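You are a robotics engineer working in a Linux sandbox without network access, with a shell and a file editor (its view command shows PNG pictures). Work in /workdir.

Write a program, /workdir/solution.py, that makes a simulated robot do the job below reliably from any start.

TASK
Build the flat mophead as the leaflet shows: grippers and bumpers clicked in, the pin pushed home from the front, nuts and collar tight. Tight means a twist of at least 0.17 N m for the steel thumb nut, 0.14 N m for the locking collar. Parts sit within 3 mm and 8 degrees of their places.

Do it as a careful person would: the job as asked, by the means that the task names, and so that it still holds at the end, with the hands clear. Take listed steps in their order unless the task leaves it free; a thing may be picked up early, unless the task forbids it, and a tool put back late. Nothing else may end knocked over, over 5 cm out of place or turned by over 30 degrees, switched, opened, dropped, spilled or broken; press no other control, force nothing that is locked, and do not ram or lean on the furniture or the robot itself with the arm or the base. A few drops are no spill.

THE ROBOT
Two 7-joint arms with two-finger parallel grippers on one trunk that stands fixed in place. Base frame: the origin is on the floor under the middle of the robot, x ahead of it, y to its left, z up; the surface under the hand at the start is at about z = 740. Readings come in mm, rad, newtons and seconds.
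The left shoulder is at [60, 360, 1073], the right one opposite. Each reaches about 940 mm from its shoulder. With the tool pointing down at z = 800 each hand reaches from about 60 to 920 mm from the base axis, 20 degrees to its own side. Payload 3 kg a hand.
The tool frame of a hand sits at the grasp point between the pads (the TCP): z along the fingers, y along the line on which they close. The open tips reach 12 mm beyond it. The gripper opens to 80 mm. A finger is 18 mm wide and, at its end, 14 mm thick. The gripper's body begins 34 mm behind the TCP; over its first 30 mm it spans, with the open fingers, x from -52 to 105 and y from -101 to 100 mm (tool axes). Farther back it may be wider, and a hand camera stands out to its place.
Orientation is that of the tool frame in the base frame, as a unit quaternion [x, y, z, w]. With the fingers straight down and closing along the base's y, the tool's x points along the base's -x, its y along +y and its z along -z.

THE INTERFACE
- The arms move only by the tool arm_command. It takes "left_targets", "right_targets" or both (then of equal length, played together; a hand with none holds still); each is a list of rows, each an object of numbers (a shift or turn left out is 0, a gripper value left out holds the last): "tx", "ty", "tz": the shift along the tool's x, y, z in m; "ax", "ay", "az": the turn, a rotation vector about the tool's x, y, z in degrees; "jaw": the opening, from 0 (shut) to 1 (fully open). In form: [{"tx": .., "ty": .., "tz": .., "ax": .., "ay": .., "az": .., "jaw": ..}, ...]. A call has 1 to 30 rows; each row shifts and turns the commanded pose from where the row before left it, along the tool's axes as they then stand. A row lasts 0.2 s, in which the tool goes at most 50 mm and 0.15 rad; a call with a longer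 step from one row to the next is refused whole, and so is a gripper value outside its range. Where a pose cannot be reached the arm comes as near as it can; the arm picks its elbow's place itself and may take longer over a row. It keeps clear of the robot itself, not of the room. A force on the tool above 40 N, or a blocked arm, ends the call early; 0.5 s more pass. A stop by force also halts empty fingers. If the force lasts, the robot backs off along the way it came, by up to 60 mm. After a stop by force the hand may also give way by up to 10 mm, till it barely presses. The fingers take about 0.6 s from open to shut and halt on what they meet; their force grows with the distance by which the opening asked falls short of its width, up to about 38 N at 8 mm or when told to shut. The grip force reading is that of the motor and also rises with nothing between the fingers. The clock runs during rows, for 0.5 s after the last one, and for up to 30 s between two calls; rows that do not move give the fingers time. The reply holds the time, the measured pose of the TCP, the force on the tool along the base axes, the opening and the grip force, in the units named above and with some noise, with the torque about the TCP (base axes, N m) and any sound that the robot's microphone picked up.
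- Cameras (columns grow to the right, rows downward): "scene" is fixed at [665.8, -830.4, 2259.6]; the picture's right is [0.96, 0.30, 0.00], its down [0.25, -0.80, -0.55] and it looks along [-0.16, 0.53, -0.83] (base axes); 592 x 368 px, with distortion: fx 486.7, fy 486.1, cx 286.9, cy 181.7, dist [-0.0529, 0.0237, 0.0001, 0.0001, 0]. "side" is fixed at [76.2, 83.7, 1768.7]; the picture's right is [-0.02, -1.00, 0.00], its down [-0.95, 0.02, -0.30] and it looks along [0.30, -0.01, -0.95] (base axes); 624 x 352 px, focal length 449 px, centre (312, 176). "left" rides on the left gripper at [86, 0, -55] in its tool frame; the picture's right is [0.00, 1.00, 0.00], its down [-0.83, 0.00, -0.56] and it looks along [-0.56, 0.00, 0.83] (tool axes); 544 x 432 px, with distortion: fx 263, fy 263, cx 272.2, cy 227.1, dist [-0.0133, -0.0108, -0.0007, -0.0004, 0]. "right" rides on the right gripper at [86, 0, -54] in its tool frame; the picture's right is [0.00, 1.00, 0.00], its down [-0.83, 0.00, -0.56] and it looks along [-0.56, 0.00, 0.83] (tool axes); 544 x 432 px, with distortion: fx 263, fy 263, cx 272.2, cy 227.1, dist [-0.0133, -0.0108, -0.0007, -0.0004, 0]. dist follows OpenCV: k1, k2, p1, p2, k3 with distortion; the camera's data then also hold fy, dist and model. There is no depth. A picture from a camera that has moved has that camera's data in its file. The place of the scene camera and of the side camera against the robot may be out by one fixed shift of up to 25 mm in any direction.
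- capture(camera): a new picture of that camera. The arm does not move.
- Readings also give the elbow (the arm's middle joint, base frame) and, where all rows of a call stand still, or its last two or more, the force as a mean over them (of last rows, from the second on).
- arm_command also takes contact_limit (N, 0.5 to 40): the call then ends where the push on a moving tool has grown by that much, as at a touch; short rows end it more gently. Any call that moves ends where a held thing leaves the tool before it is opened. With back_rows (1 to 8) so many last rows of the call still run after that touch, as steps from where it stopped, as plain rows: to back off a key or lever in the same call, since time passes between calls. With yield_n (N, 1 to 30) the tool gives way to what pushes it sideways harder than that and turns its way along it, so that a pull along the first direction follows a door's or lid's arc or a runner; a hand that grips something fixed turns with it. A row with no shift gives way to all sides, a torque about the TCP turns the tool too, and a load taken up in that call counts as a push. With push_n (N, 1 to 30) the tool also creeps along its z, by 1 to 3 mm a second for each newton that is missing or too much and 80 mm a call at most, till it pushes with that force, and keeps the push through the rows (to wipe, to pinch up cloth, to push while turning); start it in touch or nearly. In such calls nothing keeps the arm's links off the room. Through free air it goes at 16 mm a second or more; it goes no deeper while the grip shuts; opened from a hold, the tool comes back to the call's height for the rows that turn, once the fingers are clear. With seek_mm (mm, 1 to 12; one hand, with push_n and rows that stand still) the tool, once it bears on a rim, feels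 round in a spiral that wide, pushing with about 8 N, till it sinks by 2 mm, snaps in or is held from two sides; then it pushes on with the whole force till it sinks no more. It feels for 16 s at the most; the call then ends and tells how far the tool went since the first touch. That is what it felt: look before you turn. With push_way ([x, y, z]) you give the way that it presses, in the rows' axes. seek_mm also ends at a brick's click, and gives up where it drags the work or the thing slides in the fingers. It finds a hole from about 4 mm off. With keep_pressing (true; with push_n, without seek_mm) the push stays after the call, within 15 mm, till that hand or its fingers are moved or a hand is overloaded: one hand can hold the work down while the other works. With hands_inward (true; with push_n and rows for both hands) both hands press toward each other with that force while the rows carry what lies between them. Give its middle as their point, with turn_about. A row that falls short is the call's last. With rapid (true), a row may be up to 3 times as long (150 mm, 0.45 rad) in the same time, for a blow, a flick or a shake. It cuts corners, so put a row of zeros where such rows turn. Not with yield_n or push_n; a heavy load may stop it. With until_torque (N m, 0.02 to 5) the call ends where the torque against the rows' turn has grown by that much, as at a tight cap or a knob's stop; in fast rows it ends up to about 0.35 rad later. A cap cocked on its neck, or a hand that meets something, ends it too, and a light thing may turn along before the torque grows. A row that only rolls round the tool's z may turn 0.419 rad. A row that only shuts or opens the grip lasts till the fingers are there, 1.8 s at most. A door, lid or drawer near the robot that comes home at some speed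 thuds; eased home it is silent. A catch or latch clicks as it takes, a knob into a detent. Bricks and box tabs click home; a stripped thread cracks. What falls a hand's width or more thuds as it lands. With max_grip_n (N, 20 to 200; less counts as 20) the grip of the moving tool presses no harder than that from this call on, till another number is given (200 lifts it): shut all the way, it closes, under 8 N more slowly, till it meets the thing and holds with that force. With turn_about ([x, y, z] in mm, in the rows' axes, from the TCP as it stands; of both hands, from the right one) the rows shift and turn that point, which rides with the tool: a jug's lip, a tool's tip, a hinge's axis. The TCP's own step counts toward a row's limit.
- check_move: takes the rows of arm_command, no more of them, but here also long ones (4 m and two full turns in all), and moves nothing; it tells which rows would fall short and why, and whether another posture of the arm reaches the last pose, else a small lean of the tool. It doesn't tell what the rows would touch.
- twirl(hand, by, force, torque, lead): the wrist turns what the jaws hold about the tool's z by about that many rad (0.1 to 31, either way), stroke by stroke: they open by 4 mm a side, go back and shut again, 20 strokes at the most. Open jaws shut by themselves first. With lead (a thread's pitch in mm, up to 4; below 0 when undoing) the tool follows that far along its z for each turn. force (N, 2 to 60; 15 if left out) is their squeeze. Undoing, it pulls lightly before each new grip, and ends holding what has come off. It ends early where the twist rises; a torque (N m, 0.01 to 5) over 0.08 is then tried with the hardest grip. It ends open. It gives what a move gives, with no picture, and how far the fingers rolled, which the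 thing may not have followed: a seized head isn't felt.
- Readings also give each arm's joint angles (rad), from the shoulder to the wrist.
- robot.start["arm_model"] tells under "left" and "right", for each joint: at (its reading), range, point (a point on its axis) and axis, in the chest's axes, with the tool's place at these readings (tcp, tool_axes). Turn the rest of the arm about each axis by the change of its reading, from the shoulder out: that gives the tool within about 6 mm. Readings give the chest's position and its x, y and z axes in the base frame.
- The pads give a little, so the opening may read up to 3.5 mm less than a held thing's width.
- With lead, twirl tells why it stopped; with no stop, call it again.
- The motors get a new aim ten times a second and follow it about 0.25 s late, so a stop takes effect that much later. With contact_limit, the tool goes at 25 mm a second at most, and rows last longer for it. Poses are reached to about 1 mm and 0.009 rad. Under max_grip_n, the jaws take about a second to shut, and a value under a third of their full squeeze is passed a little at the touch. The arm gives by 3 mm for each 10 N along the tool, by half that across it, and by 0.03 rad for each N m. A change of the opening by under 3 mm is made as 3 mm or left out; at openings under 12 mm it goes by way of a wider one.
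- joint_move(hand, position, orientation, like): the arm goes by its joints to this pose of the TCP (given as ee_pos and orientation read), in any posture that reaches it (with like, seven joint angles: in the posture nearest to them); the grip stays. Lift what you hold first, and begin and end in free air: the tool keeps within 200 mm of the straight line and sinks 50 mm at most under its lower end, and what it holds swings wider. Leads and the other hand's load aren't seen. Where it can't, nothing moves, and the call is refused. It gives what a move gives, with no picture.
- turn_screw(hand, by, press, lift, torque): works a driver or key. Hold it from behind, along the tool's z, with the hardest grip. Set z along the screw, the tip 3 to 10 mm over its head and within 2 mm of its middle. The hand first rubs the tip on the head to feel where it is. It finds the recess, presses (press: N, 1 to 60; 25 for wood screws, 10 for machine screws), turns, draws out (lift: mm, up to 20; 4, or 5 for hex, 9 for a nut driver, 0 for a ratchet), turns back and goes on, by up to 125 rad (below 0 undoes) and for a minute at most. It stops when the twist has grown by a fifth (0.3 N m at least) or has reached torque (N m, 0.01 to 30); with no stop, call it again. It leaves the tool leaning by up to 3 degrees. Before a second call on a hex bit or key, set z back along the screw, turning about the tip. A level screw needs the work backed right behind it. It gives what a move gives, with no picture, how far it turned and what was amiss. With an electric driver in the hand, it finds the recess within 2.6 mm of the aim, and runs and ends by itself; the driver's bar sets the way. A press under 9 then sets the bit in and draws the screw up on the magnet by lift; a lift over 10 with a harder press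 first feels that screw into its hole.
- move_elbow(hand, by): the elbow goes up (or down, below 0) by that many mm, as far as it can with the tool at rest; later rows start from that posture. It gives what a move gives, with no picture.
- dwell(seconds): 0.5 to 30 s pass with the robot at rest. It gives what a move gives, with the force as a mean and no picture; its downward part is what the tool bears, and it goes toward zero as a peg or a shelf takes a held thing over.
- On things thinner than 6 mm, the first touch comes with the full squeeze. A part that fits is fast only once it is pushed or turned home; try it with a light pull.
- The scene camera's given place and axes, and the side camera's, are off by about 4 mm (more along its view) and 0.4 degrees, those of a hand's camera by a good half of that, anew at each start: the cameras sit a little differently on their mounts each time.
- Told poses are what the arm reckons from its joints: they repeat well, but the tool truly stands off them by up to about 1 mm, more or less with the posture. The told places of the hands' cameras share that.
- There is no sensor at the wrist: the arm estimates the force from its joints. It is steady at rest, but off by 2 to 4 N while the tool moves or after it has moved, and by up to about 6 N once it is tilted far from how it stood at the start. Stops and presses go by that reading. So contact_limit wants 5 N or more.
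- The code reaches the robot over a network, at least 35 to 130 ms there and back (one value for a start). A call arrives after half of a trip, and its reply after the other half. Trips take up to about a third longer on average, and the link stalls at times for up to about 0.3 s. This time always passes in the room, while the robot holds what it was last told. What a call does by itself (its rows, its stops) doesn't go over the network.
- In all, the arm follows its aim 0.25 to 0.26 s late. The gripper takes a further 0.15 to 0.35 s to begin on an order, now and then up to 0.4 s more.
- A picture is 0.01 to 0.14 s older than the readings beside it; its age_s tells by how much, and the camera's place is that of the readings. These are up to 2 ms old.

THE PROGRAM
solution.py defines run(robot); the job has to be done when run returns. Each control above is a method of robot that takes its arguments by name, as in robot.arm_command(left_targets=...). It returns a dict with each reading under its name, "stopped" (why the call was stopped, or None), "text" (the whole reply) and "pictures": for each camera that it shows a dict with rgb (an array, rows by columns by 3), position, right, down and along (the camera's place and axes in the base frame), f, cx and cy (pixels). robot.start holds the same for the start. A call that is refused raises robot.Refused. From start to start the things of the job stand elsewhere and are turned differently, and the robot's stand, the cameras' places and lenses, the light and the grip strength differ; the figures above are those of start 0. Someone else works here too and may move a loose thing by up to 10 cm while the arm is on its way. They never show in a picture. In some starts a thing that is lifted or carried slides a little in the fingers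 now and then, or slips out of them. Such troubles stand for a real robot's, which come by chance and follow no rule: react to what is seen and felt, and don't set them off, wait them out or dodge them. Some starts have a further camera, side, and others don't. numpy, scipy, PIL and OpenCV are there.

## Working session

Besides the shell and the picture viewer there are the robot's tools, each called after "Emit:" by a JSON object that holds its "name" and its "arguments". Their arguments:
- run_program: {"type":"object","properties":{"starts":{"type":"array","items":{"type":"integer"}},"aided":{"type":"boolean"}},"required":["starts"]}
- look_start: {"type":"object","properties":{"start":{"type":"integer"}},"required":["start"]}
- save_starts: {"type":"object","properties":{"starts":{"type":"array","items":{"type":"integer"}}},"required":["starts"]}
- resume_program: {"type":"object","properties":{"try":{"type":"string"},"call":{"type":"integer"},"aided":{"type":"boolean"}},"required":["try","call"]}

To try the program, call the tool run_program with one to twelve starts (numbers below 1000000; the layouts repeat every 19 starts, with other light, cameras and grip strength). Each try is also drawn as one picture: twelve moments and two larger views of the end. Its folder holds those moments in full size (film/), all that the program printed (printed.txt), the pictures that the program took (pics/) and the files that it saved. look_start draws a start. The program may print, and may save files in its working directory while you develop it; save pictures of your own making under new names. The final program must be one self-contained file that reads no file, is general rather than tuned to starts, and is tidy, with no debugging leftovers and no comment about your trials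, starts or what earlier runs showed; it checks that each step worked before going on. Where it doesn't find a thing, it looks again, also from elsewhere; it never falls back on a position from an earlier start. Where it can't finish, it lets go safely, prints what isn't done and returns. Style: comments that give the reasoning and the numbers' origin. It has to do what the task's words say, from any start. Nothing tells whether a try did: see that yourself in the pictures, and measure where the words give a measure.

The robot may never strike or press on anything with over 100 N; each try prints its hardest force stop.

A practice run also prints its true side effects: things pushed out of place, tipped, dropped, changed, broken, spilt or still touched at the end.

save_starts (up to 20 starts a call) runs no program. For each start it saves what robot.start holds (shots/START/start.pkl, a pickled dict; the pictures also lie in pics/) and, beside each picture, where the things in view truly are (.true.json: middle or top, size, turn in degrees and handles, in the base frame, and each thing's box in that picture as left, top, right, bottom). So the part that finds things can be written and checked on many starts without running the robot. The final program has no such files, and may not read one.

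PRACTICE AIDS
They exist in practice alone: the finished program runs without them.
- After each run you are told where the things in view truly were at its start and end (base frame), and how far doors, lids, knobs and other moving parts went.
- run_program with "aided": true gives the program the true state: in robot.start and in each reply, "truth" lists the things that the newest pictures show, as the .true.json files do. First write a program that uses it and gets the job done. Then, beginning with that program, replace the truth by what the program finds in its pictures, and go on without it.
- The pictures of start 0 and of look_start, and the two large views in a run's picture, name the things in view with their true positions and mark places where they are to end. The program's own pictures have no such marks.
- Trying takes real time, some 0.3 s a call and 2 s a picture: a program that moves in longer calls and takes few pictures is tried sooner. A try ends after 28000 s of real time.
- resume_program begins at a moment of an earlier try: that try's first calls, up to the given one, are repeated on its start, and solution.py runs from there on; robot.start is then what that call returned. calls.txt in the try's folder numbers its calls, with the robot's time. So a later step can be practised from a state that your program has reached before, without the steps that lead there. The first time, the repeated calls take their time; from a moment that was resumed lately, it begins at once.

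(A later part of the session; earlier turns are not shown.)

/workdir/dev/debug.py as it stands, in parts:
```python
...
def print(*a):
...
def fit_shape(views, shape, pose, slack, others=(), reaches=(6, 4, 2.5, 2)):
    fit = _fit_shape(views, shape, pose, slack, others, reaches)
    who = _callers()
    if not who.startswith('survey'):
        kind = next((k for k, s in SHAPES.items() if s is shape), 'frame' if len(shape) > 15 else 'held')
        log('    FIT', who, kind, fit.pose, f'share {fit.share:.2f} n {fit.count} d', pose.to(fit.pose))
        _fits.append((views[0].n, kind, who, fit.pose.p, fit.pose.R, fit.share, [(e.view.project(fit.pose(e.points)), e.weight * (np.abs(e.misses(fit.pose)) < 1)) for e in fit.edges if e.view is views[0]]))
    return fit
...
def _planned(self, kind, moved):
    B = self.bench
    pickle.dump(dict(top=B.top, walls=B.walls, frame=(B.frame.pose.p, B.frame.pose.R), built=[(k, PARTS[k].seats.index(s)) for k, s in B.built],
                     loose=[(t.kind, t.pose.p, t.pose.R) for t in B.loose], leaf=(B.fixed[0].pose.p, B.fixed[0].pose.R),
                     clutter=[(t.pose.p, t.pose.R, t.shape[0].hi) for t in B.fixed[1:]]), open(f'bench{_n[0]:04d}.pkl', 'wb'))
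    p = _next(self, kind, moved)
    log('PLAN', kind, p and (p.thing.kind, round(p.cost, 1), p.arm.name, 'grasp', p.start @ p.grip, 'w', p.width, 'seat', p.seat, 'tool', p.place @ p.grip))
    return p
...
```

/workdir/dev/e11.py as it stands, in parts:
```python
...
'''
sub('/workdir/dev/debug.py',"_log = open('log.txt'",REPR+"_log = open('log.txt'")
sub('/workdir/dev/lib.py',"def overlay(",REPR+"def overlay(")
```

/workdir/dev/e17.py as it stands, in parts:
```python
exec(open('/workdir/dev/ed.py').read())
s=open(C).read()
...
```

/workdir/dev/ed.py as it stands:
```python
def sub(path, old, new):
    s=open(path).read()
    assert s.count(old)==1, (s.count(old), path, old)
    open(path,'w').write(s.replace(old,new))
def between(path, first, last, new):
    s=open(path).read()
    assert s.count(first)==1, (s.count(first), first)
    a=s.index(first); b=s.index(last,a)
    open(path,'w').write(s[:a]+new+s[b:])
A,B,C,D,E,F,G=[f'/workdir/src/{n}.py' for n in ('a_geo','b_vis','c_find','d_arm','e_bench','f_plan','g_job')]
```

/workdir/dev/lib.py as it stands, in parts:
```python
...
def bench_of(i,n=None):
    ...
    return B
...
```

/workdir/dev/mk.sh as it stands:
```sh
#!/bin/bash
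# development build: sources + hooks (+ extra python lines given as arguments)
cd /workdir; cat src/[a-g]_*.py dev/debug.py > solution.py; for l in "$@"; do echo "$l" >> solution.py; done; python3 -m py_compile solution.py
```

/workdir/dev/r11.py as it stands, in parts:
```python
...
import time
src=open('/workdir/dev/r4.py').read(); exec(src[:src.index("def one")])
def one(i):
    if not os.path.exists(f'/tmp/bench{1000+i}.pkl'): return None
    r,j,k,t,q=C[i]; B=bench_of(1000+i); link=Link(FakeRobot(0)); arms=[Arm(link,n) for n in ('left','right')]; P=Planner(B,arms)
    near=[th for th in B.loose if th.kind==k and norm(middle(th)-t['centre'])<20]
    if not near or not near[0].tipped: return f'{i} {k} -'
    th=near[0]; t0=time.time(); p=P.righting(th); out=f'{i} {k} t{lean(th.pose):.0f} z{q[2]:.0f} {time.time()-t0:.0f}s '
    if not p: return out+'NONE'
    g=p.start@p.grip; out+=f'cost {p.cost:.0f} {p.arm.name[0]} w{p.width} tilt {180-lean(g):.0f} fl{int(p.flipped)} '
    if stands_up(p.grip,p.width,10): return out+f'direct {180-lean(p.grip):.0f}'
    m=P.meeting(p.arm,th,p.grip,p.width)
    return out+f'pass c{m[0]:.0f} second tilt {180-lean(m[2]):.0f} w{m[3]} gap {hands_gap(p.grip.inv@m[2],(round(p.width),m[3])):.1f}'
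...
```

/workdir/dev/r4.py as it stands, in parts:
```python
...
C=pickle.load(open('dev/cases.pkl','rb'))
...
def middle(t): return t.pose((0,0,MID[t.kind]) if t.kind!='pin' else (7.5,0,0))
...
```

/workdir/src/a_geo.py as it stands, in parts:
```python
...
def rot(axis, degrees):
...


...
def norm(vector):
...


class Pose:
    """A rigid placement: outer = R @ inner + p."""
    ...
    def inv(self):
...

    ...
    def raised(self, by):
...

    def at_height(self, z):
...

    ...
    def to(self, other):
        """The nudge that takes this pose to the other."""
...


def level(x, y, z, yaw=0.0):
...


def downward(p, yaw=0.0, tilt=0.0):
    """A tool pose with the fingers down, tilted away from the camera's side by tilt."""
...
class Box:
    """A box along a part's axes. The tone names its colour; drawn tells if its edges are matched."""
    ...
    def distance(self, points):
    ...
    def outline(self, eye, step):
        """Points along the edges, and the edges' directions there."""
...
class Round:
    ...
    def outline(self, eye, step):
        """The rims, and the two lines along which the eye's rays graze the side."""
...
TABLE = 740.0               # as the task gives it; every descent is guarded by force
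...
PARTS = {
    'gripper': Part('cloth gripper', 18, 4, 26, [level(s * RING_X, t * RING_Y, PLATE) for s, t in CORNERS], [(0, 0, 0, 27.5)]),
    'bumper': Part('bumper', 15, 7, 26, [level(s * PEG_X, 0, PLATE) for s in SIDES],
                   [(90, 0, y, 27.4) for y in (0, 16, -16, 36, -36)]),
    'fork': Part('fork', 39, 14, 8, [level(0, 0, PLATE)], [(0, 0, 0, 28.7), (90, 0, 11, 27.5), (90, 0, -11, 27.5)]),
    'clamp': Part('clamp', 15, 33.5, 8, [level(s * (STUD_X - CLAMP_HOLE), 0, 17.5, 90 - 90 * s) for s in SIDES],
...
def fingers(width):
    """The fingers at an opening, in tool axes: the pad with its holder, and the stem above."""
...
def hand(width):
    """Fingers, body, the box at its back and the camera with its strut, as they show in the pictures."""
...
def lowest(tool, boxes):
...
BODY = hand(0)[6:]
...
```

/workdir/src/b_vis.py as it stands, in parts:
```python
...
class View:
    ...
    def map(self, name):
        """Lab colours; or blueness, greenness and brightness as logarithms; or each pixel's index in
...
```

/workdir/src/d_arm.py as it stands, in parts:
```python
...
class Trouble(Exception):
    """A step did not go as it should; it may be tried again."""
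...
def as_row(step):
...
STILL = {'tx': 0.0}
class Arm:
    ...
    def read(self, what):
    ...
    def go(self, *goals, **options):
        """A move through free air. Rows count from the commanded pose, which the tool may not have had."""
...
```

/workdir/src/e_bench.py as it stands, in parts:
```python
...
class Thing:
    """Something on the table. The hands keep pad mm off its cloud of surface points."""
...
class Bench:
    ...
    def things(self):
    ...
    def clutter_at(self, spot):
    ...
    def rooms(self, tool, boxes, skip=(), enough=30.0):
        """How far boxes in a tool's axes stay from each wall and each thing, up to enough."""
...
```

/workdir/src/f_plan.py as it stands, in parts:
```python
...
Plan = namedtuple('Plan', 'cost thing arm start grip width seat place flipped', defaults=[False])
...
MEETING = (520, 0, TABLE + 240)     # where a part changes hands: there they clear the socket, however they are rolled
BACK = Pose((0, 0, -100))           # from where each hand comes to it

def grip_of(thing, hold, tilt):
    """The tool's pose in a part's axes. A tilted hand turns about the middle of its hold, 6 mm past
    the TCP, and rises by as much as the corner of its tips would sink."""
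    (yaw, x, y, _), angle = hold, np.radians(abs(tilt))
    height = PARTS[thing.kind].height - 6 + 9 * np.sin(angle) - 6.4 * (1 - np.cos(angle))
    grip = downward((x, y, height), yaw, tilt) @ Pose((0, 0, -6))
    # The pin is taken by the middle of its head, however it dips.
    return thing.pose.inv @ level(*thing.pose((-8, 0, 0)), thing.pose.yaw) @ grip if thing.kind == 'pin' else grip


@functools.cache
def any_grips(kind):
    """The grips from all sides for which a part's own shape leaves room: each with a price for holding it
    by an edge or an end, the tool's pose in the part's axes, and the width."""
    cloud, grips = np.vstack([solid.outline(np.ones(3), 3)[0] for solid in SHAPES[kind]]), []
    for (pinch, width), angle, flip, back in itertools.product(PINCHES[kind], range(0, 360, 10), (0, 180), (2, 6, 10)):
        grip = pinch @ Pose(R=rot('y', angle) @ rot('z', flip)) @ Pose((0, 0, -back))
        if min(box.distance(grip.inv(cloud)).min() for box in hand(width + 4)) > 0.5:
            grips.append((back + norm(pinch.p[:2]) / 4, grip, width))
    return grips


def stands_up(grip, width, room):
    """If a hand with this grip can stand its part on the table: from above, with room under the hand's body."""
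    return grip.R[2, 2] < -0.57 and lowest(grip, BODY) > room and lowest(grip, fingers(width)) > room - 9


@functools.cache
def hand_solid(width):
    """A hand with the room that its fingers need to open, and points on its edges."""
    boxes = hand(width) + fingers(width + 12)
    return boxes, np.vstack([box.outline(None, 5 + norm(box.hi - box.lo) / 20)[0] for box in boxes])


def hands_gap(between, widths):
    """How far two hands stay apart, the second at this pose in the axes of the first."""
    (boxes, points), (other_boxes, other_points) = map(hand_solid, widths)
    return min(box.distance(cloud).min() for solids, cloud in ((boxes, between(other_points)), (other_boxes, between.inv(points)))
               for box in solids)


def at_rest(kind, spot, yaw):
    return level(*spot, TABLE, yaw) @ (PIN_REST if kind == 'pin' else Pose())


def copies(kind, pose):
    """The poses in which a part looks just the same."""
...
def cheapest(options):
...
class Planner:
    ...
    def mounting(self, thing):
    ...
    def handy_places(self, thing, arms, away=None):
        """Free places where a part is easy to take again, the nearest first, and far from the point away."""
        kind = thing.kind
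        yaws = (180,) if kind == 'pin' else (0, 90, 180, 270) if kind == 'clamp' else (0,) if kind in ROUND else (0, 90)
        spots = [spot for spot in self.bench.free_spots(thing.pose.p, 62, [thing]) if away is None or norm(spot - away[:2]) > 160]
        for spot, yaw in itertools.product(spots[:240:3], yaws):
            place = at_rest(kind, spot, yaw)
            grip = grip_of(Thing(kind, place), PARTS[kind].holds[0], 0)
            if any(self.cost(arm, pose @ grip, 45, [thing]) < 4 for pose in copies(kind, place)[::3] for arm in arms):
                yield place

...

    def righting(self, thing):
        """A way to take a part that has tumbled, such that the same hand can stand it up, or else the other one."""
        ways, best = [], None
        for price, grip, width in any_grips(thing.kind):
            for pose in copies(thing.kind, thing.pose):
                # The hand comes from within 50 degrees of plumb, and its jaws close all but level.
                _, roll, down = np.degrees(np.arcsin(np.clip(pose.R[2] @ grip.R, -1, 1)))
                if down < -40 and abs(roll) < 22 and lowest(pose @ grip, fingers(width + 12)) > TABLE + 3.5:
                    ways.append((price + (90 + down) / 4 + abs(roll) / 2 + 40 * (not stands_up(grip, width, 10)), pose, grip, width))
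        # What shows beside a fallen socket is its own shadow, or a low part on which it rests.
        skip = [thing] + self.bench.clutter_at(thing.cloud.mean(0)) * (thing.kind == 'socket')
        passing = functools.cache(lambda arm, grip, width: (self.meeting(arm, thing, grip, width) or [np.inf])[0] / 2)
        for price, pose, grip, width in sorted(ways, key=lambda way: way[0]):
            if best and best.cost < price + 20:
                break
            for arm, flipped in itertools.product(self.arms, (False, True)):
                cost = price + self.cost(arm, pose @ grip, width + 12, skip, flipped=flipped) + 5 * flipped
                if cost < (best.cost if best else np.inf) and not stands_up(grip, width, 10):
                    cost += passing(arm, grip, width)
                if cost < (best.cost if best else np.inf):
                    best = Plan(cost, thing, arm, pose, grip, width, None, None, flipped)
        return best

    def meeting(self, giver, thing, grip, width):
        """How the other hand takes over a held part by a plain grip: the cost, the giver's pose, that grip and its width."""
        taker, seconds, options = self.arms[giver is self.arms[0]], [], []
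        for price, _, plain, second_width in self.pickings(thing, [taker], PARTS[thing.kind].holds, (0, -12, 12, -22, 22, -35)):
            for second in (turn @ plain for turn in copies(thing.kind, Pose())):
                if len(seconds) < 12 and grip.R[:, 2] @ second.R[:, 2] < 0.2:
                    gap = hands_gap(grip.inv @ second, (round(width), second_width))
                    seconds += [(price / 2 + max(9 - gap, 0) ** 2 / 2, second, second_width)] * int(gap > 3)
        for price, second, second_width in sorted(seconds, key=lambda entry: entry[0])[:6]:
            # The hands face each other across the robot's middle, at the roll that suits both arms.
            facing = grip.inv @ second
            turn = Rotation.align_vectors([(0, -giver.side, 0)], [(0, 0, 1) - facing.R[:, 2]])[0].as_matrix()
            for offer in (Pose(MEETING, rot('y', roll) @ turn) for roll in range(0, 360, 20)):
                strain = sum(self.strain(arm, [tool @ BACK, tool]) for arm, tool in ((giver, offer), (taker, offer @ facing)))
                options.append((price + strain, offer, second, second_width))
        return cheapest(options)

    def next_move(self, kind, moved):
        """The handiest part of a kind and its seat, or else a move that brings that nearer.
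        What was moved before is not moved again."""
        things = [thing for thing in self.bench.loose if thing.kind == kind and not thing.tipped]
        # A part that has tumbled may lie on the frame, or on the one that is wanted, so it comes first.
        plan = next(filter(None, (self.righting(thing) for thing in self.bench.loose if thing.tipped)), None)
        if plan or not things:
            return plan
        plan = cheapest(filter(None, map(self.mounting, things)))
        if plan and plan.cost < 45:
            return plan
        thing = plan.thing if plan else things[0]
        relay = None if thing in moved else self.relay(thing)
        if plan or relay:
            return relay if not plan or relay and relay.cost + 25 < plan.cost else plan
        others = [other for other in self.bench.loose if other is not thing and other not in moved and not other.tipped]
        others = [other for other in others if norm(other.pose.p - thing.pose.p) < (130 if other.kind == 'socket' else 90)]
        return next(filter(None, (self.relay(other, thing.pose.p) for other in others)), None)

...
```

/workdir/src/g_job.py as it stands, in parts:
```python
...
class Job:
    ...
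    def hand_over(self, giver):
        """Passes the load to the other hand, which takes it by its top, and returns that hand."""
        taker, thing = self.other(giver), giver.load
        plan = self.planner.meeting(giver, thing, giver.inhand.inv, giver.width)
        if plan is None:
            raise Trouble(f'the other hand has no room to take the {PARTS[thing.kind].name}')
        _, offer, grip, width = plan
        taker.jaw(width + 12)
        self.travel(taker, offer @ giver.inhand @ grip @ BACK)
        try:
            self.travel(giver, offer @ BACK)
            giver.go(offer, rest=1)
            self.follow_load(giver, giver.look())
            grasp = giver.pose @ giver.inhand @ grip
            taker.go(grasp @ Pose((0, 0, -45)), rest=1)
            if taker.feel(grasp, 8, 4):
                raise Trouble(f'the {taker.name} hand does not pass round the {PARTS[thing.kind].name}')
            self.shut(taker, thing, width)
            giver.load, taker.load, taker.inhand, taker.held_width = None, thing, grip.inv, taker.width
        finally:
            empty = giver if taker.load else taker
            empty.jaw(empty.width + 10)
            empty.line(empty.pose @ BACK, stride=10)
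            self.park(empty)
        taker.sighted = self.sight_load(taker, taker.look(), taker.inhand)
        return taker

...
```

```bash
cd /workdir; export OMP_NUM_THREADS=1; cat > /tmp/p3.py <<'E'
exec(open('/workdir/dev/ed.py').read())
between(F, "@functools.cache\ndef hand_solid", "def at_rest(", '''@functools.cache
def hand_solid(width):
    """A hand with the room that its fingers need to open, and points on its edges."""
    boxes = BODY + fingers(width) + fingers(width + 12)
    return boxes, np.vstack([box.outline(None, 5 + norm(box.hi - box.lo) / 20)[0] for box in boxes])


def hands_gap(between, widths):
    """How far two hands stay apart, the second at this pose in the axes of the first; 0 if it is under 3 mm."""
    (boxes, points), (other_boxes, other_points) = map(hand_solid, widths)
    gap = np.inf
    for solids, cloud in ((boxes, between(other_points)), (other_boxes, between.inv(points))):
        for box in solids:
            gap = min(gap, box.distance(cloud).min())
            if gap < 3:
                return 0.0
    return gap


@functools.cache
def second_grips(kind, grip, width):
    """The handiest plain grips by which a part can be taken while another hand has it, each with a price and a width."""
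    options = []
    for tilt, hold, turn in itertools.product((0, -12, 12, -22, 22, -35), PARTS[kind].holds, copies(kind, Pose())):
        second = turn @ plain_grip(kind, hold, tilt)
        if len(options) < 12 and grip.R[:, 2] @ second.R[:, 2] < 0.2:
            gap = hands_gap(grip.inv @ second, (round(width), hold[3]))
            options += [(abs(tilt) / 2 + max(9 - gap, 0) ** 2 / 2, second, hold[3])] if gap else []
    return sorted(options, key=lambda option: option[0])[:4]


''')
between(F, "def grip_of(thing", "@functools.cache\ndef any_grips", '''def plain_grip(kind, hold, tilt):
    """The tool's pose in a standing part's axes. A tilted hand turns about the middle of its hold, 6 mm past
    the TCP, and rises by as much as the corner of its tips would sink."""
    (yaw, x, y, _), angle = hold, np.radians(abs(tilt))
    height = PARTS[kind].height - 6 + 9 * np.sin(angle) - 6.4 * (1 - np.cos(angle))
    return downward((x, y, height), yaw, tilt) @ Pose((0, 0, -6))


def grip_of(thing, hold, tilt):
    """The pin is taken by the middle of its head, however it dips."""
    grip = plain_grip(thing.kind, hold, tilt)
    return thing.pose.inv @ level(*thing.pose((-8, 0, 0)), thing.pose.yaw) @ grip if thing.kind == 'pin' else grip


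''')
between(F, "    def righting(self, thing):", "    def next_move(", '''    def righting(self, thing):
        """A way to take a part that has tumbled, such that the same hand can stand it up, or else the other one."""
        ways, best = [], None
        for (price, grip, width), pose in itertools.product(any_grips(thing.kind), copies(thing.kind, thing.pose)):
            # The hand comes from within 50 degrees of plumb, and its jaws close all but level.
            _, roll, pitch = np.abs(np.degrees(np.arcsin(np.clip(pose.R[2] @ grip.R, -1, 1))))
            if pitch > 40 and roll < 22 and lowest(pose @ grip, fingers(width + 12)) > TABLE + 3.5 and pose.R[2] @ grip.R[:, 2] < 0:
                direct = stands_up(grip, width, 10)
                ways.append((price + (90 - pitch) / 4 + roll / 2 + 40 * (not direct), pose, grip, width, direct))
        # Clutter close by may be no more than the part's shadow; at a price, the hand may feel if that is so.
        shade = self.bench.clutter_at(thing.cloud.mean(0))
        skips = [([thing], 0)] + [([thing] + shade, 60)] * bool(shade)
        for price, pose, grip, width, direct in sorted(ways, key=lambda way: way[0]):
            if best and best.cost < price + 25:
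                break
            for (skip, risk), arm, flipped in itertools.product(skips, self.arms, (False, True)):
                bound = best.cost if best else np.inf
                if price + risk + 15 * flipped < bound and (direct or second_grips(thing.kind, grip, width)):
                    cost = price + risk + 15 * flipped + self.cost(arm, pose @ grip, width + 12, skip, flipped=flipped)
                    if cost < bound - 3 and not direct:
                        cost += (self.meeting(arm, thing.kind, grip, width) or [np.inf])[0] / 2
                    if cost < bound - 3:
                        best = Plan(cost, thing, arm, pose, grip, width, None, None, flipped)
        return best

    def meeting(self, giver, kind, grip, width):
        """How the other hand takes over a held part: the cost, the giver's pose, the new grip and its width."""
        taker, options = self.arms[giver is self.arms[0]], []
        for price, second, second_width in second_grips(kind, grip, width):
            # The hands face each other across the robot's middle, at the roll that suits both arms.
            facing = grip.inv @ second
            turn = Rotation.align_vectors([(0, -giver.side, 0)], [(0, 0, 1) - facing.R[:, 2]])[0].as_matrix()
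            for offer in (Pose(MEETING, rot('y', roll) @ turn) for roll in range(0, 360, 20)):
                strain = sum(self.strain(arm, [tool @ BACK, tool]) for arm, tool in ((giver, offer), (taker, offer @ facing)))
                options.append((price + strain, offer, second, second_width))
        return cheapest(options)

''')
sub(F, "            grip = grip_of(Thing(kind, place), PARTS[kind].holds[0], 0)", "            grip = grip_of(Thing(kind, place), PARTS[kind].holds[0], 0)")
sub(G, "self.planner.meeting(giver, thing, giver", "self.planner.meeting(giver, thing.kind, giver")
E
python3 /tmp/p3.py; sed -i 's/P.meeting(p.arm,th,/P.meeting(p.arm,th.kind,/' dev/r11.py; timeout 570 python3 dev/r11.py 12,21,27,37,46,73,77,0,3,5,8,10,14,15,18,19,20,22,24,25 2>&1 | cut -c1-150
```

```text
12 gripper t26 z12 4s NONE
21 fork t89 z14 1s cost 56 l w27.5 tilt 1 fl0 pass c20 second tilt 0 w27.5 gap 3.2
27 gripper t89 z25 73s cost 86 l w27.5 tilt 21 fl0 pass c11 second tilt 0 w27.5 gap 5.0
37 gripper t172 z7 5s cost 115 l w27.5 tilt 2 fl0 pass c7 second tilt 0 w27.5 gap 6.7
46 collar t90 z20 5s cost 67 l w38.9 tilt 20 fl0 pass c8 second tilt 0 w38.9 gap 5.6
73 gripper t89 z25 1s cost 65 l w13.5 tilt 1 fl0 pass c30 second tilt 22 w27.5 gap 3.3
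77 gripper t88 z15 8s cost 72 l w13.5 tilt 2 fl0 pass c23 second tilt 22 w27.5 gap 4.6
0 nut t88 z23 10s NONE
3 bumper t90 z24 2s cost 73 l w14 tilt 0 fl0 pass c3 second tilt 0 w27.4 gap 10.0
5 clamp t91 z14 3s cost 80 l w52.4 tilt 19 fl0 pass c4 second tilt 0 w28.5 gap 7.5
8 bumper t81 z20 1s cost 66 l w14 tilt 27 fl0 pass c14 second tilt 22 w27.4 gap 10.0
10 clamp t7 z15 2s cost 42 l w28.5 tilt 7 fl0 direct 0
14 clamp t14 z15 2s NONE
15 bumper t10 z15 1s cost 43 l w27.4 tilt 10 fl0 direct 0
18 clamp t179 z8 1s cost 57 l w52.4 tilt 1 fl0 pass c4 second tilt 0 w28.5 gap 17.8
19 bumper t7 z33 0s cost 33 l w27.4 tilt 7 fl0 direct 0
20 clamp t89 z20 0s cost 64 l w16.3 tilt 13 fl0 pass c29 second tilt 22 w52.4 gap 3.5
22 nut t91 z13 1s NONE
24 bumper t93 z14 1s cost 69 l w14 tilt 3 fl0 pass c3 second tilt 0 w27.4 gap 10.0
25 clamp t178 z18 5s cost 77 l w28.5 tilt 2 fl0 pass c3 second tilt 0 w28.5 gap 12.0
```

```bash
cd /workdir; export OMP_NUM_THREADS=1; sed -i 's/0 if it is under 3 mm/0 if it is under 2.5 mm/; s/            if gap < 3:/            if gap < 2.5:/' src/f_plan.py; cat > /tmp/q.py <<'E'
src=open('/workdir/dev/r4.py').read(); exec(src[:src.index("def one")])
for i in (14,):
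    r,j,k,t,q=C[i]; B=bench_of(1000+i); print(i,q.round(),t['centre'],B.top,B.walls)
    th=[th for th in B.loose if th.kind==k and norm(middle(th)-t['centre'])<20][0]; print((B.frame.pose.inv@th.pose).R)
    for o in B.things:
        d=np.linalg.norm(o.cloud[:,:2]-middle(th)[:2],axis=1).min()
        if d<70 and o is not th: print('   ',o.kind,round(d),o.cloud[:,2].max().round())
E
python3 /tmp/q.py; timeout 570 python3 dev/r11.py 0,22,26,28,31,34,36,38,39,40,42,43,45,47,49,51,52,53,55,56,57,59,60,62 2>&1 | cut -c1-150; cat /tmp/r4c.txt | cut -c1-100 | grep -v ": OK([^)]*)$"; cat /tmp/r4c.txt | wc -l
```

```text
14 [19. 60. 15.] [608.0, 16.0, 755.0] (np.float64(355.0), np.float64(-447.5), np.float64(562.5)) {1: np.float64(587.5)}
[[ 0.04  1.    0.02]
 [-0.97  0.03  0.24]
 [ 0.24 -0.03  0.97]]
    frame 15 791.0
    bumper 29 755.0
    collar 27 762.0
0 nut t88 z23 64s cost 83 l w13.4 tilt 2 fl0 pass c33 second tilt 22 w23.8 gap 2.9
22 nut t91 z13 12s cost 96 r w13.4 tilt 15 fl0 pass c32 second tilt 22 w23.8 gap 2.9
26 nut t2 z17 2s cost 19 l w23.8 tilt 2 fl0 direct 0
28 bumper t3 z23 1s cost 20 l w27.4 tilt 3 fl0 direct 0
31 nut t87 z13 42s cost 77 r w23.8 tilt 23 fl0 pass c21 second tilt 0 w23.8 gap 3.0
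34 bumper t1 z40 0s cost 8 l w27.4 tilt 1 fl0 direct 0
36 clamp -
38 nut t83 z23 22s cost 145 l w23.8 tilt 47 fl0 pass c24 second tilt 0 w23.8 gap 2.7
9 nut t167 z10 28s: MISS(t167)
15 bumper t9 z15 37s: bad(t0->15 d2) OK(t10 d[ 0.1 -1.7 -2.3])
19 bumper t6 z33 23s: BAD(t7 d[-0.4 -0.7 -4.5])
36 clamp t149 z21 52s: MISS(t149)
22
```

```bash
cd /workdir; export OMP_NUM_THREADS=1; pkill -f dev/r4.py; cat > /tmp/p4.py <<'E'
exec(open('/workdir/dev/ed.py').read())
between(F, "        things = [thing for thing in self.bench.loose if thing.kind == kind and not thing.tipped]", "        if plan or relay:", '''        things = sorted((thing for thing in self.bench.loose if thing.kind == kind), key=lambda thing: thing.tipped)
        # A part that has tumbled may lie on the frame, or on the one that is wanted, so it comes first.
        plan = next(filter(None, (self.righting(thing) for thing in self.bench.loose if thing.tipped)), None)
        if plan or not things:
            return plan
        plan = cheapest(filter(None, (self.mounting(thing) for thing in things if not thing.tipped)))
        if plan and plan.cost < 45:
            return plan
        thing = plan.thing if plan else things[0]
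        relay = None if thing in moved or thing.tipped else self.relay(thing)
''')
s=open('/workdir/dev/debug.py').read()
s=s.replace("'seat', p.seat, 'tool', p.place @ p.grip))","'seat', p.seat, 'tool', p.place and p.place @ p.grip, 'tipped', p.thing.tipped, p.start))")
s=s.replace("if not who.startswith('survey'):","if 'survey' not in who:")
open('/workdir/dev/debug.py','w').write(s)
E
python3 /tmp/p4.py; cat > dev/x_drop2.py <<'E'

_mount = Job.mount; _dropped = Counter(); _rng = [None]
def _dropping(job, plan):
    arm, kind = plan.arm, plan.thing.kind
    if _rng[0] is None: _rng[0] = np.random.default_rng(int(abs(job.link.robot.start['pictures']['left']['rgb'].astype(int).sum()) % 100000))
    rng = _rng[0]
    if _dropped[kind] >= DROPS.get(kind, (0, 0))[0]: return _mount(job, plan)
    _dropped[kind] += 1
    if rng.uniform() > DROPS[kind][1]: return _mount(job, plan)
    goal = (job.bench.frame.pose @ plan.seat).p + (0, 0, PARTS[kind].entry + 45 + PARTS[kind].height)
    start = arm.pose.at_height(max(arm.pose.p[2], TABLE + 65))
    for extra in (0, 30, 60, 100):
        a, b = start.raised(extra), Pose(goal + (0, 0, extra * 0.5), start.R)
        if arm.side * b.p[1] < -100: b.p[1] = -100 * arm.side
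        way = [Pose(a.p + (b.p - a.p) * s, a.R) for s in np.linspace(0, 1, 12)]
        boxes = hand(arm.width) + [Box((-45, 45), (-20, 20), (0, PARTS[kind].height + 3))]
        if min(job.bench.rooms(w, boxes).min() for w in way) > 5: break
    arm.go(a)
    n = max(3, int(norm(b.p - a.p) / 32)); k = int(rng.uniform(0.3, 0.95) * n)
    rows = [as_row(a.to(Pose(a.p + (b.p - a.p) / n, a.R))) for _ in range(n)] + [dict(STILL) for _ in range(3)]
    rows[max(0, k - 2)]['jaw'] = (arm.width + 4) / 80
    arm.load = None
    arm.rows(rows)
    raise Trouble('DROP ' + kind)
Job.mount = _dropping
_td = Job.to_do
def _until(self):
    for name, step in _td(self):
        if UNTIL and UNTIL in name: return
        yield name, step
Job.to_do = _until
UNTIL = None
E
dev/mk.sh "$(cat dev/x_drop2.py)" "DROPS={'gripper':(4,1.0)}; UNTIL='bumper'"
```

```text
(no output)
```

Emit:
{"name": "run_program", "arguments": {"starts": [19,25], "aided": true}}

```text
start 19: the program ran to its end; ended at 847 s after 472 calls; force stops 0; side effects: none; picture: runs/046_start19/film.png
truly, at the start (base frame, mm): bare mop frame middle [452.0, 61.0, 766.0], turned -91.0 degrees; saddle clamp middle [314.0, 389.0, 748.0], turned 39.0 degrees; saddle clamp middle [305.0, 249.0, 748.0], turned 17.0 degrees; swivel fork middle [318.0, 138.0, 762.0], turned -41.0 degrees; pole socket middle [361.0, -133.0, 788.0], turned 131.0 degrees; pivot pin middle [331.0, -73.0, 747.0], turned 109.0 degrees; cloth gripper middle [394.0, 444.0, 747.0], turned 74.0 degrees; cloth gripper middle [376.0, 315.0, 747.0], turned 101.0 degrees; cloth gripper middle [312.0, 329.0, 747.0], turned -178.0 degrees; cloth gripper middle [458.0, 347.0, 747.0], turned 117.0 degrees; end bumper middle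 [553.0, 333.0, 748.0], turned 123.0 degrees; steel thumb nut middle [402.0, -190.0, 747.0], turned 62.0 degrees; end bumper middle [586.0, -251.0, 748.0], turned -95.0 degrees; steel thumb nut middle [468.0, -308.0, 747.0], turned -82.0 degrees; locking collar middle [545.0, -37.0, 751.0], turned 72.0 degrees; leaflet middle [743.0, 25.0, 873.0], turned -90.0 degrees
truly, at the end (base frame, mm): bare mop frame middle [453.0, 60.0, 766.0], turned -91.0 degrees; saddle clamp middle [314.0, 389.0, 748.0], turned 39.0 degrees; saddle clamp middle [305.0, 249.0, 748.0], turned 17.0 degrees; swivel fork middle [318.0, 138.0, 762.0], turned -41.0 degrees; pole socket middle [361.0, -133.0, 788.0], turned 131.0 degrees; pivot pin middle [331.0, -73.0, 747.0], turned 109.0 degrees; cloth gripper middle [432.0, 184.0, 758.0], turned 58.0 degrees; cloth gripper middle [426.0, -64.0, 758.0], turned -102.0 degrees; cloth gripper middle [480.0, 183.0, 758.0], turned -165.0 degrees; cloth gripper middle [474.0, -65.0, 758.0], turned 1.0 degrees; end bumper middle [553.0, 333.0, 748.0], turned 123.0 degrees; steel thumb nut middle [402.0, -190.0, 747.0], turned 62.0 degrees; end bumper middle [586.0, -251.0, 748.0], turned -95.0 degrees; steel thumb nut middle [468.0, -308.0, 747.0], turned -82.0 degrees; locking collar middle [545.0, -37.0, 751.0], turned 72.0 degrees; socket stand middle [470.0, -230.0, 751.0], turned -90.0 degrees
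[32] Trouble in fitting cloth gripper 1: DROP gripper.
[66] Trouble in fitting cloth gripper 1: DROP gripper.
[227] Trouble in fitting cloth gripper 1: DROP gripper.
[295] Trouble in fitting cloth gripper 1: DROP gripper.
[472] The mophead is built.
[472] cpu 240 pics 136

start 25: the program ran to its end; ended at 680 s after 361 calls; force stops 0; side effects: none; picture: runs/046_start25/film.png
truly, at the start (base frame, mm): bare mop frame middle [665.0, 126.0, 766.0], turned -81.0 degrees; saddle clamp middle [804.0, 206.0, 748.0], turned 10.0 degrees; saddle clamp middle [576.0, -192.0, 748.0], turned 36.0 degrees; swivel fork middle [531.0, 262.0, 762.0], turned 126.0 degrees; pole socket middle [693.0, -330.0, 788.0], turned -44.0 degrees; pivot pin middle [505.0, 60.0, 747.0], turned -117.0 degrees; cloth gripper middle [544.0, 473.0, 747.0], turned 74.0 degrees; cloth gripper middle [497.0, 387.0, 747.0], turned 54.0 degrees; cloth gripper middle [605.0, 435.0, 747.0], turned 110.0 degrees; cloth gripper middle [651.0, 370.0, 747.0], turned 105.0 degrees; end bumper middle [753.0, 404.0, 748.0], turned -100.0 degrees; steel thumb nut middle [527.0, -74.0, 747.0], turned 88.0 degrees; end bumper middle [784.0, -163.0, 748.0], turned 148.0 degrees; steel thumb nut middle [646.0, -260.0, 747.0], turned -142.0 degrees; locking collar middle [808.0, 90.0, 751.0], turned 113.0 degrees; pin rest middle [542.0, 110.0, 747.0], turned -90.0 degrees
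truly, at the end (base frame, mm): bare mop frame middle [666.0, 126.0, 766.0], turned -81.0 degrees; saddle clamp middle [804.0, 206.0, 748.0], turned 10.0 degrees; saddle clamp middle [576.0, -192.0, 748.0], turned 36.0 degrees; swivel fork middle [531.0, 262.0, 762.0], turned 126.0 degrees; pole socket middle [693.0, -330.0, 788.0], turned -44.0 degrees; pivot pin middle [505.0, 60.0, 747.0], turned -117.0 degrees; cloth gripper middle [623.0, 331.0, 747.0], turned 72.0 degrees; cloth gripper middle [763.0, -285.0, 747.0], turned -161.0 degrees; cloth gripper middle [605.0, 435.0, 747.0], turned 110.0 degrees; cloth gripper middle [597.0, -110.0, 747.0], turned -41.0 degrees; end bumper middle [753.0, 404.0, 748.0], turned -100.0 degrees; steel thumb nut middle [527.0, -74.0, 747.0], turned 88.0 degrees; end bumper middle [784.0, -163.0, 748.0], turned 148.0 degrees; steel thumb nut middle [646.0, -260.0, 747.0], turned -142.0 degrees; locking collar middle [808.0, 90.0, 751.0], turned 113.0 degrees; pin rest middle [542.0, 110.0, 747.0], turned -90.0 degrees
[32] Trouble in fitting cloth gripper 1: DROP gripper.
[62] Trouble in fitting cloth gripper 1: something is in the way at the cloth gripper.
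[89] Trouble in fitting cloth gripper 1: the thumb nut is not where it was.
[157] slide gripper [-2.15  0.    0.35] [ 0.01 -2.31  0.  ]
[193] Trouble in fitting cloth gripper 1: DROP gripper.
[227] Trouble in fitting cloth gripper 1: DROP gripper.
[358] Trouble in fitting cloth gripper 1: DROP gripper.
[361] Not done: fitting cloth gripper 1, fitting cloth gripper 2, fitting cloth gripper 3, fitting cloth gripper 4.
[361] cpu 258 pics 106
```

```bash
cd /workdir; for r in 19 25; do grep -E "PLAN|PRINT" runs/046_start$r/log.txt | cut -c1-260; echo; done; python3 dev/lg.py 46/19 95 125 'hand_over|lay' 230
```

```text
[19 t24] PLAN gripper ('gripper', np.float64(6.9), 'left', 'grasp', (457.3, 346.6, 758.0; yaw -45.0, lean 0.0), 'w', 27.5, 'seat', (-124.0, 24.0, 10.0; yaw -0.0, lean 0.0), 'tool', (477.9, 184.5, 768.0; yaw -45.6, lean 0.0), 'tipped', False, (457.3, 346.6, 740
[32 t56] PRINT Trouble in fitting cloth gripper 1: DROP gripper.
[54 t81] PLAN gripper ('gripper', np.float64(5.9), 'left', 'grasp', (463.3, 293.9, 758.0; yaw -105.0, lean 0.0), 'w', 27.5, 'seat', (-124.0, 24.0, 10.0; yaw -0.0, lean 0.0), 'tool', (477.6, 184.7, 768.0; yaw -45.6, lean 0.0), 'tipped', False, (463.3, 293.9, 74
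[66 t121] PRINT Trouble in fitting cloth gripper 1: DROP gripper.
[86 t147] PLAN gripper ('gripper', np.float64(71.4), 'left', 'grasp', (552.7, 292.5, 756.0; yaw -45.0, lean 2.8), 'w', 27.5, 'seat', None, 'tool', None, 'tipped', True, (552.7, 292.5, 755.0; yaw -45.0, lean 2.8))
[140 t243] PLAN gripper ('gripper', np.float64(44.1), 'left', 'grasp', (313.9, 328.7, 757.1; yaw 165.2, lean 17.2), 'w', 27.5, 'seat', None, 'tool', None, 'tipped', True, (309.9, 329.5, 738.6; yaw -14.8, lean 7.2))
[177 t320] PLAN gripper ('gripper', np.float64(21.4), 'left', 'grasp', (376.3, 315.4, 757.0; yaw -0.2, lean 6.2), 'w', 27.5, 'seat', None, 'tool', None, 'tipped', True, (374.3, 315.1, 738.1; yaw -0.2, lean 6.2))
[215 t389] PLAN gripper ('gripper', np.float64(5.3), 'left', 'grasp', (490.4, 439.0, 758.0; yaw -30.0, lean 0.0), 'w', 27.5, 'seat', (-124.0, 24.0, 10.0; yaw -0.0, lean 0.0), 'tool', (477.6, 184.7, 768.0; yaw -45.6, lean 0.0), 'tipped', False, (490.4, 439.0, 7
[227 t430] PRINT Trouble in fitting cloth gripper 1: DROP gripper.
[247 t457] PLAN gripper ('gripper', np.float64(10.3), 'left', 'grasp', (563.5, -134.7, 755.4; yaw 0.2, lean 2.7), 'w', 27.5, 'seat', None, 'tool', None, 'tipped', True, (562.7, -134.8, 740.4; yaw 0.2, lean 7.3))
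[283 t526] PLAN gripper ('gripper', np.float64(5.7), 'left', 'grasp', (477.5, 300.0, 758.0; yaw -0.0, lean 0.0), 'w', 27.5, 'seat', (-124.0, 24.0, 10.0; yaw -0.0, lean 0.0), 'tool', (477.7, 184.7, 768.0; yaw -45.6, lean 0.0), 'tipped', False, (477.5, 300.0, 74
[295 t563] PRINT Trouble in fitting cloth gripper 1: DROP gripper.
[315 t588] PLAN gripper ('gripper', np.float64(64.7), 'left', 'grasp', (450.4, 336.2, 756.1; yaw -44.8, lean 4.3), 'w', 27.5, 'seat', None, 'tool', None, 'tipped', True, (449.2, 337.4, 755.0; yaw -44.8, lean 5.7))
[370 t685] PLAN gripper ('gripper', np.float64(5.7), 'right', 'grasp', (563.5, -334.7, 758.0; yaw 44.8, lean 0.0), 'w', 27.5, 'seat', (124.0, -24.0, 10.0; yaw -0.0, lean 0.0), 'tool', (427.0, -62.8, 768.0; yaw 179.4, lean 0.0), 'tipped', False, (563.5, -334.7,
[395 t742] PLAN gripper ('gripper', np.float64(6.1), 'right', 'grasp', (566.3, -136.6, 758.0; yaw 30.0, lean 0.0), 'w', 27.5, 'seat', (124.0, 24.0, 10.0; yaw -0.0, lean 0.0), 'tool', (474.4, -65.0, 768.0; yaw 179.1, lean 0.0), 'tipped', False, (566.3, -136.6, 
[420 t777] PLAN gripper ('gripper', np.float64(9.4), 'left', 'grasp', (437.3, 364.9, 758.0; yaw -45.1, lean 0.0), 'w', 27.5, 'seat', (-124.0, 24.0, 10.0; yaw -0.0, lean 0.0), 'tool', (478.2, 182.1, 768.0; yaw -46.1, lean 0.0), 'tipped', False, (437.3, 364.9, 7
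[445 t813] PLAN gripper ('gripper', np.float64(13.7), 'left', 'grasp', (392.6, 443.9, 758.0; yaw -30.0, lean 0.0), 'w', 27.5, 'seat', (-124.0, -24.0, 10.0; yaw -0.0, lean 0.0), 'tool', (430.9, 184.0, 768.0; yaw -45.6, lean 0.0), 'tipped', False, (392.6, 443.9,
[472 t847] PRINT The mophead is built.
[472 t847] PRINT cpu 240 pics 136

[19 t23] PLAN gripper ('gripper', np.float64(5.3), 'left', 'grasp', (650.7, 368.3, 758.0; yaw -45.0, lean 0.0), 'w', 27.5, 'seat', (-124.0, 24.0, 10.0; yaw -0.0, lean 0.0), 'tool', (669.5, 250.5, 768.0; yaw -36.1, lean 0.0), 'tipped', False, (650.7, 368.3, 740
[32 t53] PRINT Trouble in fitting cloth gripper 1: DROP gripper.
[55 t80] PLAN gripper ('gripper', np.float64(77.5), 'left', 'grasp', (655.4, 341.7, 755.3; yaw 60.0, lean 2.4), 'w', 27.5, 'seat', None, 'tool', None, 'tipped', True, (655.4, 341.7, 754.3; yaw 60.0, lean 2.4))
[62 t111] PRINT Trouble in fitting cloth gripper 1: something is in the way at the cloth gripper.
[83 t133] PLAN gripper ('nut', np.float64(61.6), 'left', 'grasp', (642.7, 3.4, 772.8; yaw 7.9, lean 25.9), 'w', 23.8, 'seat', None, 'tool', None, 'tipped', True, (634.7, 2.3, 770.1; yaw 7.9, lean 84.1))
[89 t170] PRINT Trouble in fitting cloth gripper 1: the thumb nut is not where it was.
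[112 t197] PLAN gripper ('gripper', np.float64(55.1), 'left', 'grasp', (655.4, 341.9, 755.2; yaw 89.8, lean 2.5), 'w', 27.5, 'seat', None, 'tool', None, 'tipped', True, (655.4, 341.8, 754.2; yaw 89.8, lean 2.5))
[157 t277] PRINT slide gripper [-2.15  0.    0.35] [ 0.01 -2.31  0.  ]
[181 t310] PLAN gripper ('gripper', np.float64(5.3), 'left', 'grasp', (543.6, 472.7, 758.0; yaw -30.0, lean 0.0), 'w', 27.5, 'seat', (-124.0, 24.0, 10.0; yaw -0.0, lean 0.0), 'tool', (669.8, 250.2, 768.0; yaw -36.1, lean 0.0), 'tipped', False, (543.6, 472.7, 7
[193 t354] PRINT Trouble in fitting cloth gripper 1: DROP gripper.
[215 t379] PLAN gripper ('gripper', np.float64(5.3), 'left', 'grasp', (496.6, 385.8, 758.0; yaw -45.0, lean 0.0), 'w', 27.5, 'seat', (-124.0, 24.0, 10.0; yaw -0.0, lean 0.0), 'tool', (670.1, 250.4, 768.0; yaw -36.2, lean 0.0), 'tipped', False, (496.6, 385.8, 7
[227 t418] PRINT Trouble in fitting cloth gripper 1: DROP gripper.
[247 t440] PLAN gripper ('gripper', np.float64(63.8), 'left', 'grasp', (595.1, 349.8, 756.2; yaw -60.3, lean 3.2), 'w', 27.5, 'seat', None, 'tool', None, 'tipped', True, (595.1, 349.7, 755.2; yaw -60.3, lean 3.2))
[302 t546] PLAN gripper ('gripper', np.float64(25.4), 'right', 'grasp', (763.7, -285.8, 757.0; yaw 165.0, lean 3.9), 'w', 27.5, 'seat', None, 'tool', None, 'tipped', True, (763.1, -284.9, 742.0; yaw 165.0, lean 7.7))
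[340 t620] PLAN gripper ('gripper', np.float64(48.0), 'right', 'grasp', (763.8, -285.2, 754.5; yaw -180.0, lean 2.1), 'w', 27.5, 'seat', None, 'tool', None, 'tipped', True, (765.1, -285.3, 761.4; yaw -180.0, lean 7.9))
[345 t657] PLAN gripper ('gripper', np.float64(5.3), 'right', 'grasp', (513.5, -261.6, 758.0; yaw 60.0, lean 0.0), 'w', 27.5, 'seat', (124.0, -24.0, 10.0; yaw -0.0, lean 0.0), 'tool', (660.9, -1.9, 768.0; yaw 53.8, lean 0.0), 'tipped', False, (513.5, -261.6, 7
[358 t676] PRINT Trouble in fitting cloth gripper 1: DROP gripper.
[361 t680] PRINT Not done: fitting cloth gripper 1, fitting cloth gripper 2, fitting cloth gripper 3, fitting cloth gripper 4.
[361 t680] PRINT cpu 258 pics 106

98 hand_over R 1 (440.0 -370.0 1035.3 -0.0 20.1) F[1.7 1.1 2.1] w40.0 head pan tilt: [0.054 0.969]
99 try_routes R J (519.3 -118.1 980.2 -89.9 89.9) F[-1.1 1.6 0.5] w40.0 head pan tilt: [0.054 0.969]
100 try_routes R 1 {cl: 12} (520.8 -118.0 980.1 -89.9 89.9) F[-0.9 2.3 1.1] w40.0 head pan tilt: [0.054 0.969]
101 try_routes L 1 (552.4 292.9 805.3 -45.0 1.6) F[1. 2.4 0.1] w27.7 head pan tilt: [0.054 0.969]
102 try_routes L J (520.7 99.9 980.0 179.9 89.8) F[ 4.6 1.4 -0.7] w27.7 head pan tilt: [0.054 0.969]
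103 try_routes L 1 {cl: 12} (519.4 99.8 980.0 179.9 89.8) F[4.2 1. 0.8] w27.7 head pan tilt: [0.054 0.969]
104 hand_over L 4 (521.0 0.1 979.4 -0.0 89.7) F[4.7 1.8 0.1] w27.7 head pan tilt: [0.054 0.969]
105 FIT sight_load held (521.1 -1.1 979.6 8.2 89.6) 1.00 n 27 d [-0.36 0.02 0.21 -0.1 1.35 0 ]
105 FIT sight_load held (521.0 -1.0 979.6 8.2 89.6) 1.00 n 27 d [-0.34 0.02 0.19 -0.1 1.37 0 ]
106 hand_over R 3 (520.9 -62.3 979.1 -89.9 89.5) F[-0.6 1.8 1.7] w40.0 head pan tilt: [0.054 0.969]
107 hand_over R 12 {cl: 8} (521.0 -19.3 979.4 -89.8 89.7) F[0 1.1 0.1] w40.0 head pan tilt: [0.054 0.969]
108 shut R 1 (520.6 -19.0 979.4 -89.8 89.7) F[-2.3 2. 0.6] w27.8 head pan tilt: [0.054 0.969]
109 hand_over L 1 (521.2 0.2 979.4 -0.0 89.7) F[5.4 1.3 1.9] w37.7 head pan tilt: [0.054 0.969]
110 hand_over L 11 (520.9 100.1 979.7 -0.0 89.7) F[ 3. -0.2 1. ] w37.7 head pan tilt: [0.054 0.969]
111 try_routes L J (440.2 369.7 1035.1 0.1 20.1) F[ 0.1 -1.6 -0.6] w37.7 head pan tilt: [0.054 0.969]
112 FIT sight_load held (521.6 -19.1 978.3 -90.2 89.5) 0.91 n 35 d [-0.18 -0.01 1.14 -0.24 -0.85 0 ]
112 FIT sight_load held (521.6 -19.2 978.3 -90.2 89.7) 0.91 n 35 d [-0.14 0 1.04 -0.23 -0.6 0 ]
113 try_routes R J (564.8 -134.9 818.7 29.9 0.2) F[-0.4 0.1 1.3] w27.8 head pan tilt: [0.054 0.969]
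114 try_routes R 1 {cl: 12} (564.5 -134.7 817.4 29.9 0.1) F[0.6 0.9 1.7] w27.8 head pan tilt: [0.054 0.969]
115 FIT sight_load held (564.6 -134.6 817.4 29.9 0.3) 0.97 n 36 d [-0.46 0.03 0.27 -0.28 0.04 -0.01]
115 FIT sight_load held (564.5 -134.6 817.5 29.9 0.4) 0.94 n 36 d [-0.42 0.03 0.21 -0.26 0.14 -0.01]
116 lay R 14 {cl: 8} (565.4 -134.8 763.5 30.3 0.3) F[ 1.2 -0.1 1. ] w27.8 head pan tilt: [0.054 0.969]
117 lay R 7 {cl: 5} (565.0 -134.7 758.8 30.3 0.3) F[-0.1 -0.3 2.1] w27.8 head pan tilt: [0.054 0.969] | STOP5 touch
118 let_go R 1 (565.0 -134.7 758.8 30.3 0.3) F[-0.1 -0.4 2. ] w37.8 head pan tilt: [0.054 0.969]
```

```bash
cd /workdir; export OMP_NUM_THREADS=1; python3 dev/lg.py 46/25 56 63 '.' 200 | tail -22; grep SURVEY runs/046_start25/log.txt | head -4 | sed -E "s/\('(gripper|bumper|fork|socket|collar|pin)', \([^)]*\)\),? ?//g" | cut -c1-700
```

```text
56 try_routes L J (655.2 342.0 870.6 60.0 2.5) F[-2.6 -0.8 0 ] w80.0
57 take L 1 (655.2 342.0 870.6 60.0 2.5) F[-2.7 -0.8 0.2] w40.2
58 FIT refit gripper (655.1 343.1 754.7 60.0 1.0) 1.00 n 48 d [-1.01 0.96 -0.45 1.36 -2.61 -0.03]
58 FIT refit gripper (655.1 343.1 754.9 59.9 0.3) 1.00 n 48 d [-1.09 0.94 -0.62 1.38 -1.76 0.03]
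59 take L 3 (655.0 342.5 800.7 60.0 0.9) F[-1.3 -1.4 -0.5] w40.2
60 FIT refit gripper (654.9 343.1 754.6 60.0 1.0) 1.00 n 108 d [ 0.07 0.19 0.15 0.43 -0.12 -0.04]
60 FIT refit gripper (654.8 343.1 754.6 60.0 1.1) 1.00 n 108 d [ 0.06 0.24 0.18 0.63 -0.13 -0.04]
60 FIT take held (654.6 343.0 754.0 60.0 1.0) 0.65 n 77 d [ 0.24 0.18 0.59 0 0 0 ]
60 FIT take held (655.1 343.4 734.9 -120.0 1.0) 0.00 n 0 d [0 0 0 0 0 0.]
61 take L 2 (654.7 343.8 785.6 60.1 0.9) F[-1. -0.5 0 ] w40.2
62 take L 8 {cl: 8} (655.8 343.5 762.1 60.2 1.3) F[-1.4 -0.9 2.2] w39.8 STOP8 touch
62 PRINT Trouble in fitting cloth gripper 1: something is in the way at the cloth gripper.
62 STEP fitting cloth gripper 1
63 stand_clear L 1 (655.8 343.2 762.1 60.2 1.3) F[-2.1 -1. 0.3] w46.0
[19 t23] SURVEY frame (665.1, 124.3, 740.0; yaw -81.1, lean 0.0) leaf (867.5, 115.0, 740.0; yaw -88.5, lean 0.0) (np.float64(452.5), np.float64(-395.0), np.float64(610.0)) {1: np.float64(635.0)} [('clamp', (803.2, 204.7, 740.0; yaw 10.6, lean 0.0)), ('clamp', (577.7, -192.7, 740.0; yaw 35.5, lean 0.0)), ('nut', (526.2, -75.2, 740.0; yaw -0.0, lean 0.0))] clutter [array([ 671., -179.]), array([545., 111.]), array([ 651., -260.])]
[55 t80] SURVEY frame (665.1, 124.2, 740.0; yaw -81.1, lean 0.0) leaf (870.0, 110.0, 740.0; yaw -88.5, lean 0.0) (np.float64(452.5), np.float64(-395.0), np.float64(610.0)) {1: np.float64(635.0)} [('clamp', (802.6, 204.6, 740.0; yaw 10.3, lean 0.0)), ('clamp', (577.5, -192.4, 740.0; yaw 35.6, lean 0.0)), ('nut', (526.7, -75.0, 740.0; yaw 0.0, lean 0.0)), ('nut', (647.6, -261.2, 740.0; yaw -0.0, lean 0.0)), ] clutter [array([ 670., -176.]), array([544., 110.])]
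[83 t133] SURVEY frame (665.5, 124.1, 740.0; yaw -81.1, lean 0.0) leaf (867.5, 115.0, 740.0; yaw -88.5, lean 0.0) (np.float64(452.5), np.float64(-395.0), np.float64(610.0)) {1: np.float64(635.0)} [('clamp', (803.1, 204.6, 740.0; yaw 10.2, lean 0.0)), ('clamp', (577.5, -192.3, 740.0; yaw 35.6, lean 0.0)), ('nut', (526.4, -74.8, 740.0; yaw -0.0, lean 0.0)), ('nut', (634.7, 2.3, 770.1; yaw 97.3, lean 84.1))] clutter [array([ 672., -178.]), array([544., 111.]), array([ 651., -260.])]
[112 t197] SURVEY frame (665.8, 124.2, 740.0; yaw -81.2, lean 0.0) leaf (870.0, 110.0, 740.0; yaw -88.5, lean 0.0) (np.float64(452.5), np.float64(-395.0), np.float64(610.0)) {1: np.float64(635.0)} [('clamp', (803.2, 204.2, 740.0; yaw 10.2, lean 0.0)), ('clamp', (577.3, -192.5, 740.0; yaw 36.1, lean 0.0)), ('nut', (527.1, -74.4, 740.0; yaw 0.0, lean 0.0)), ('nut', (653.9, -3.6, 762.5; yaw -149.0, lean 85.9))] clutter [array([ 670., -176.]), array([544., 110.]), array([ 650., -261.])]
```

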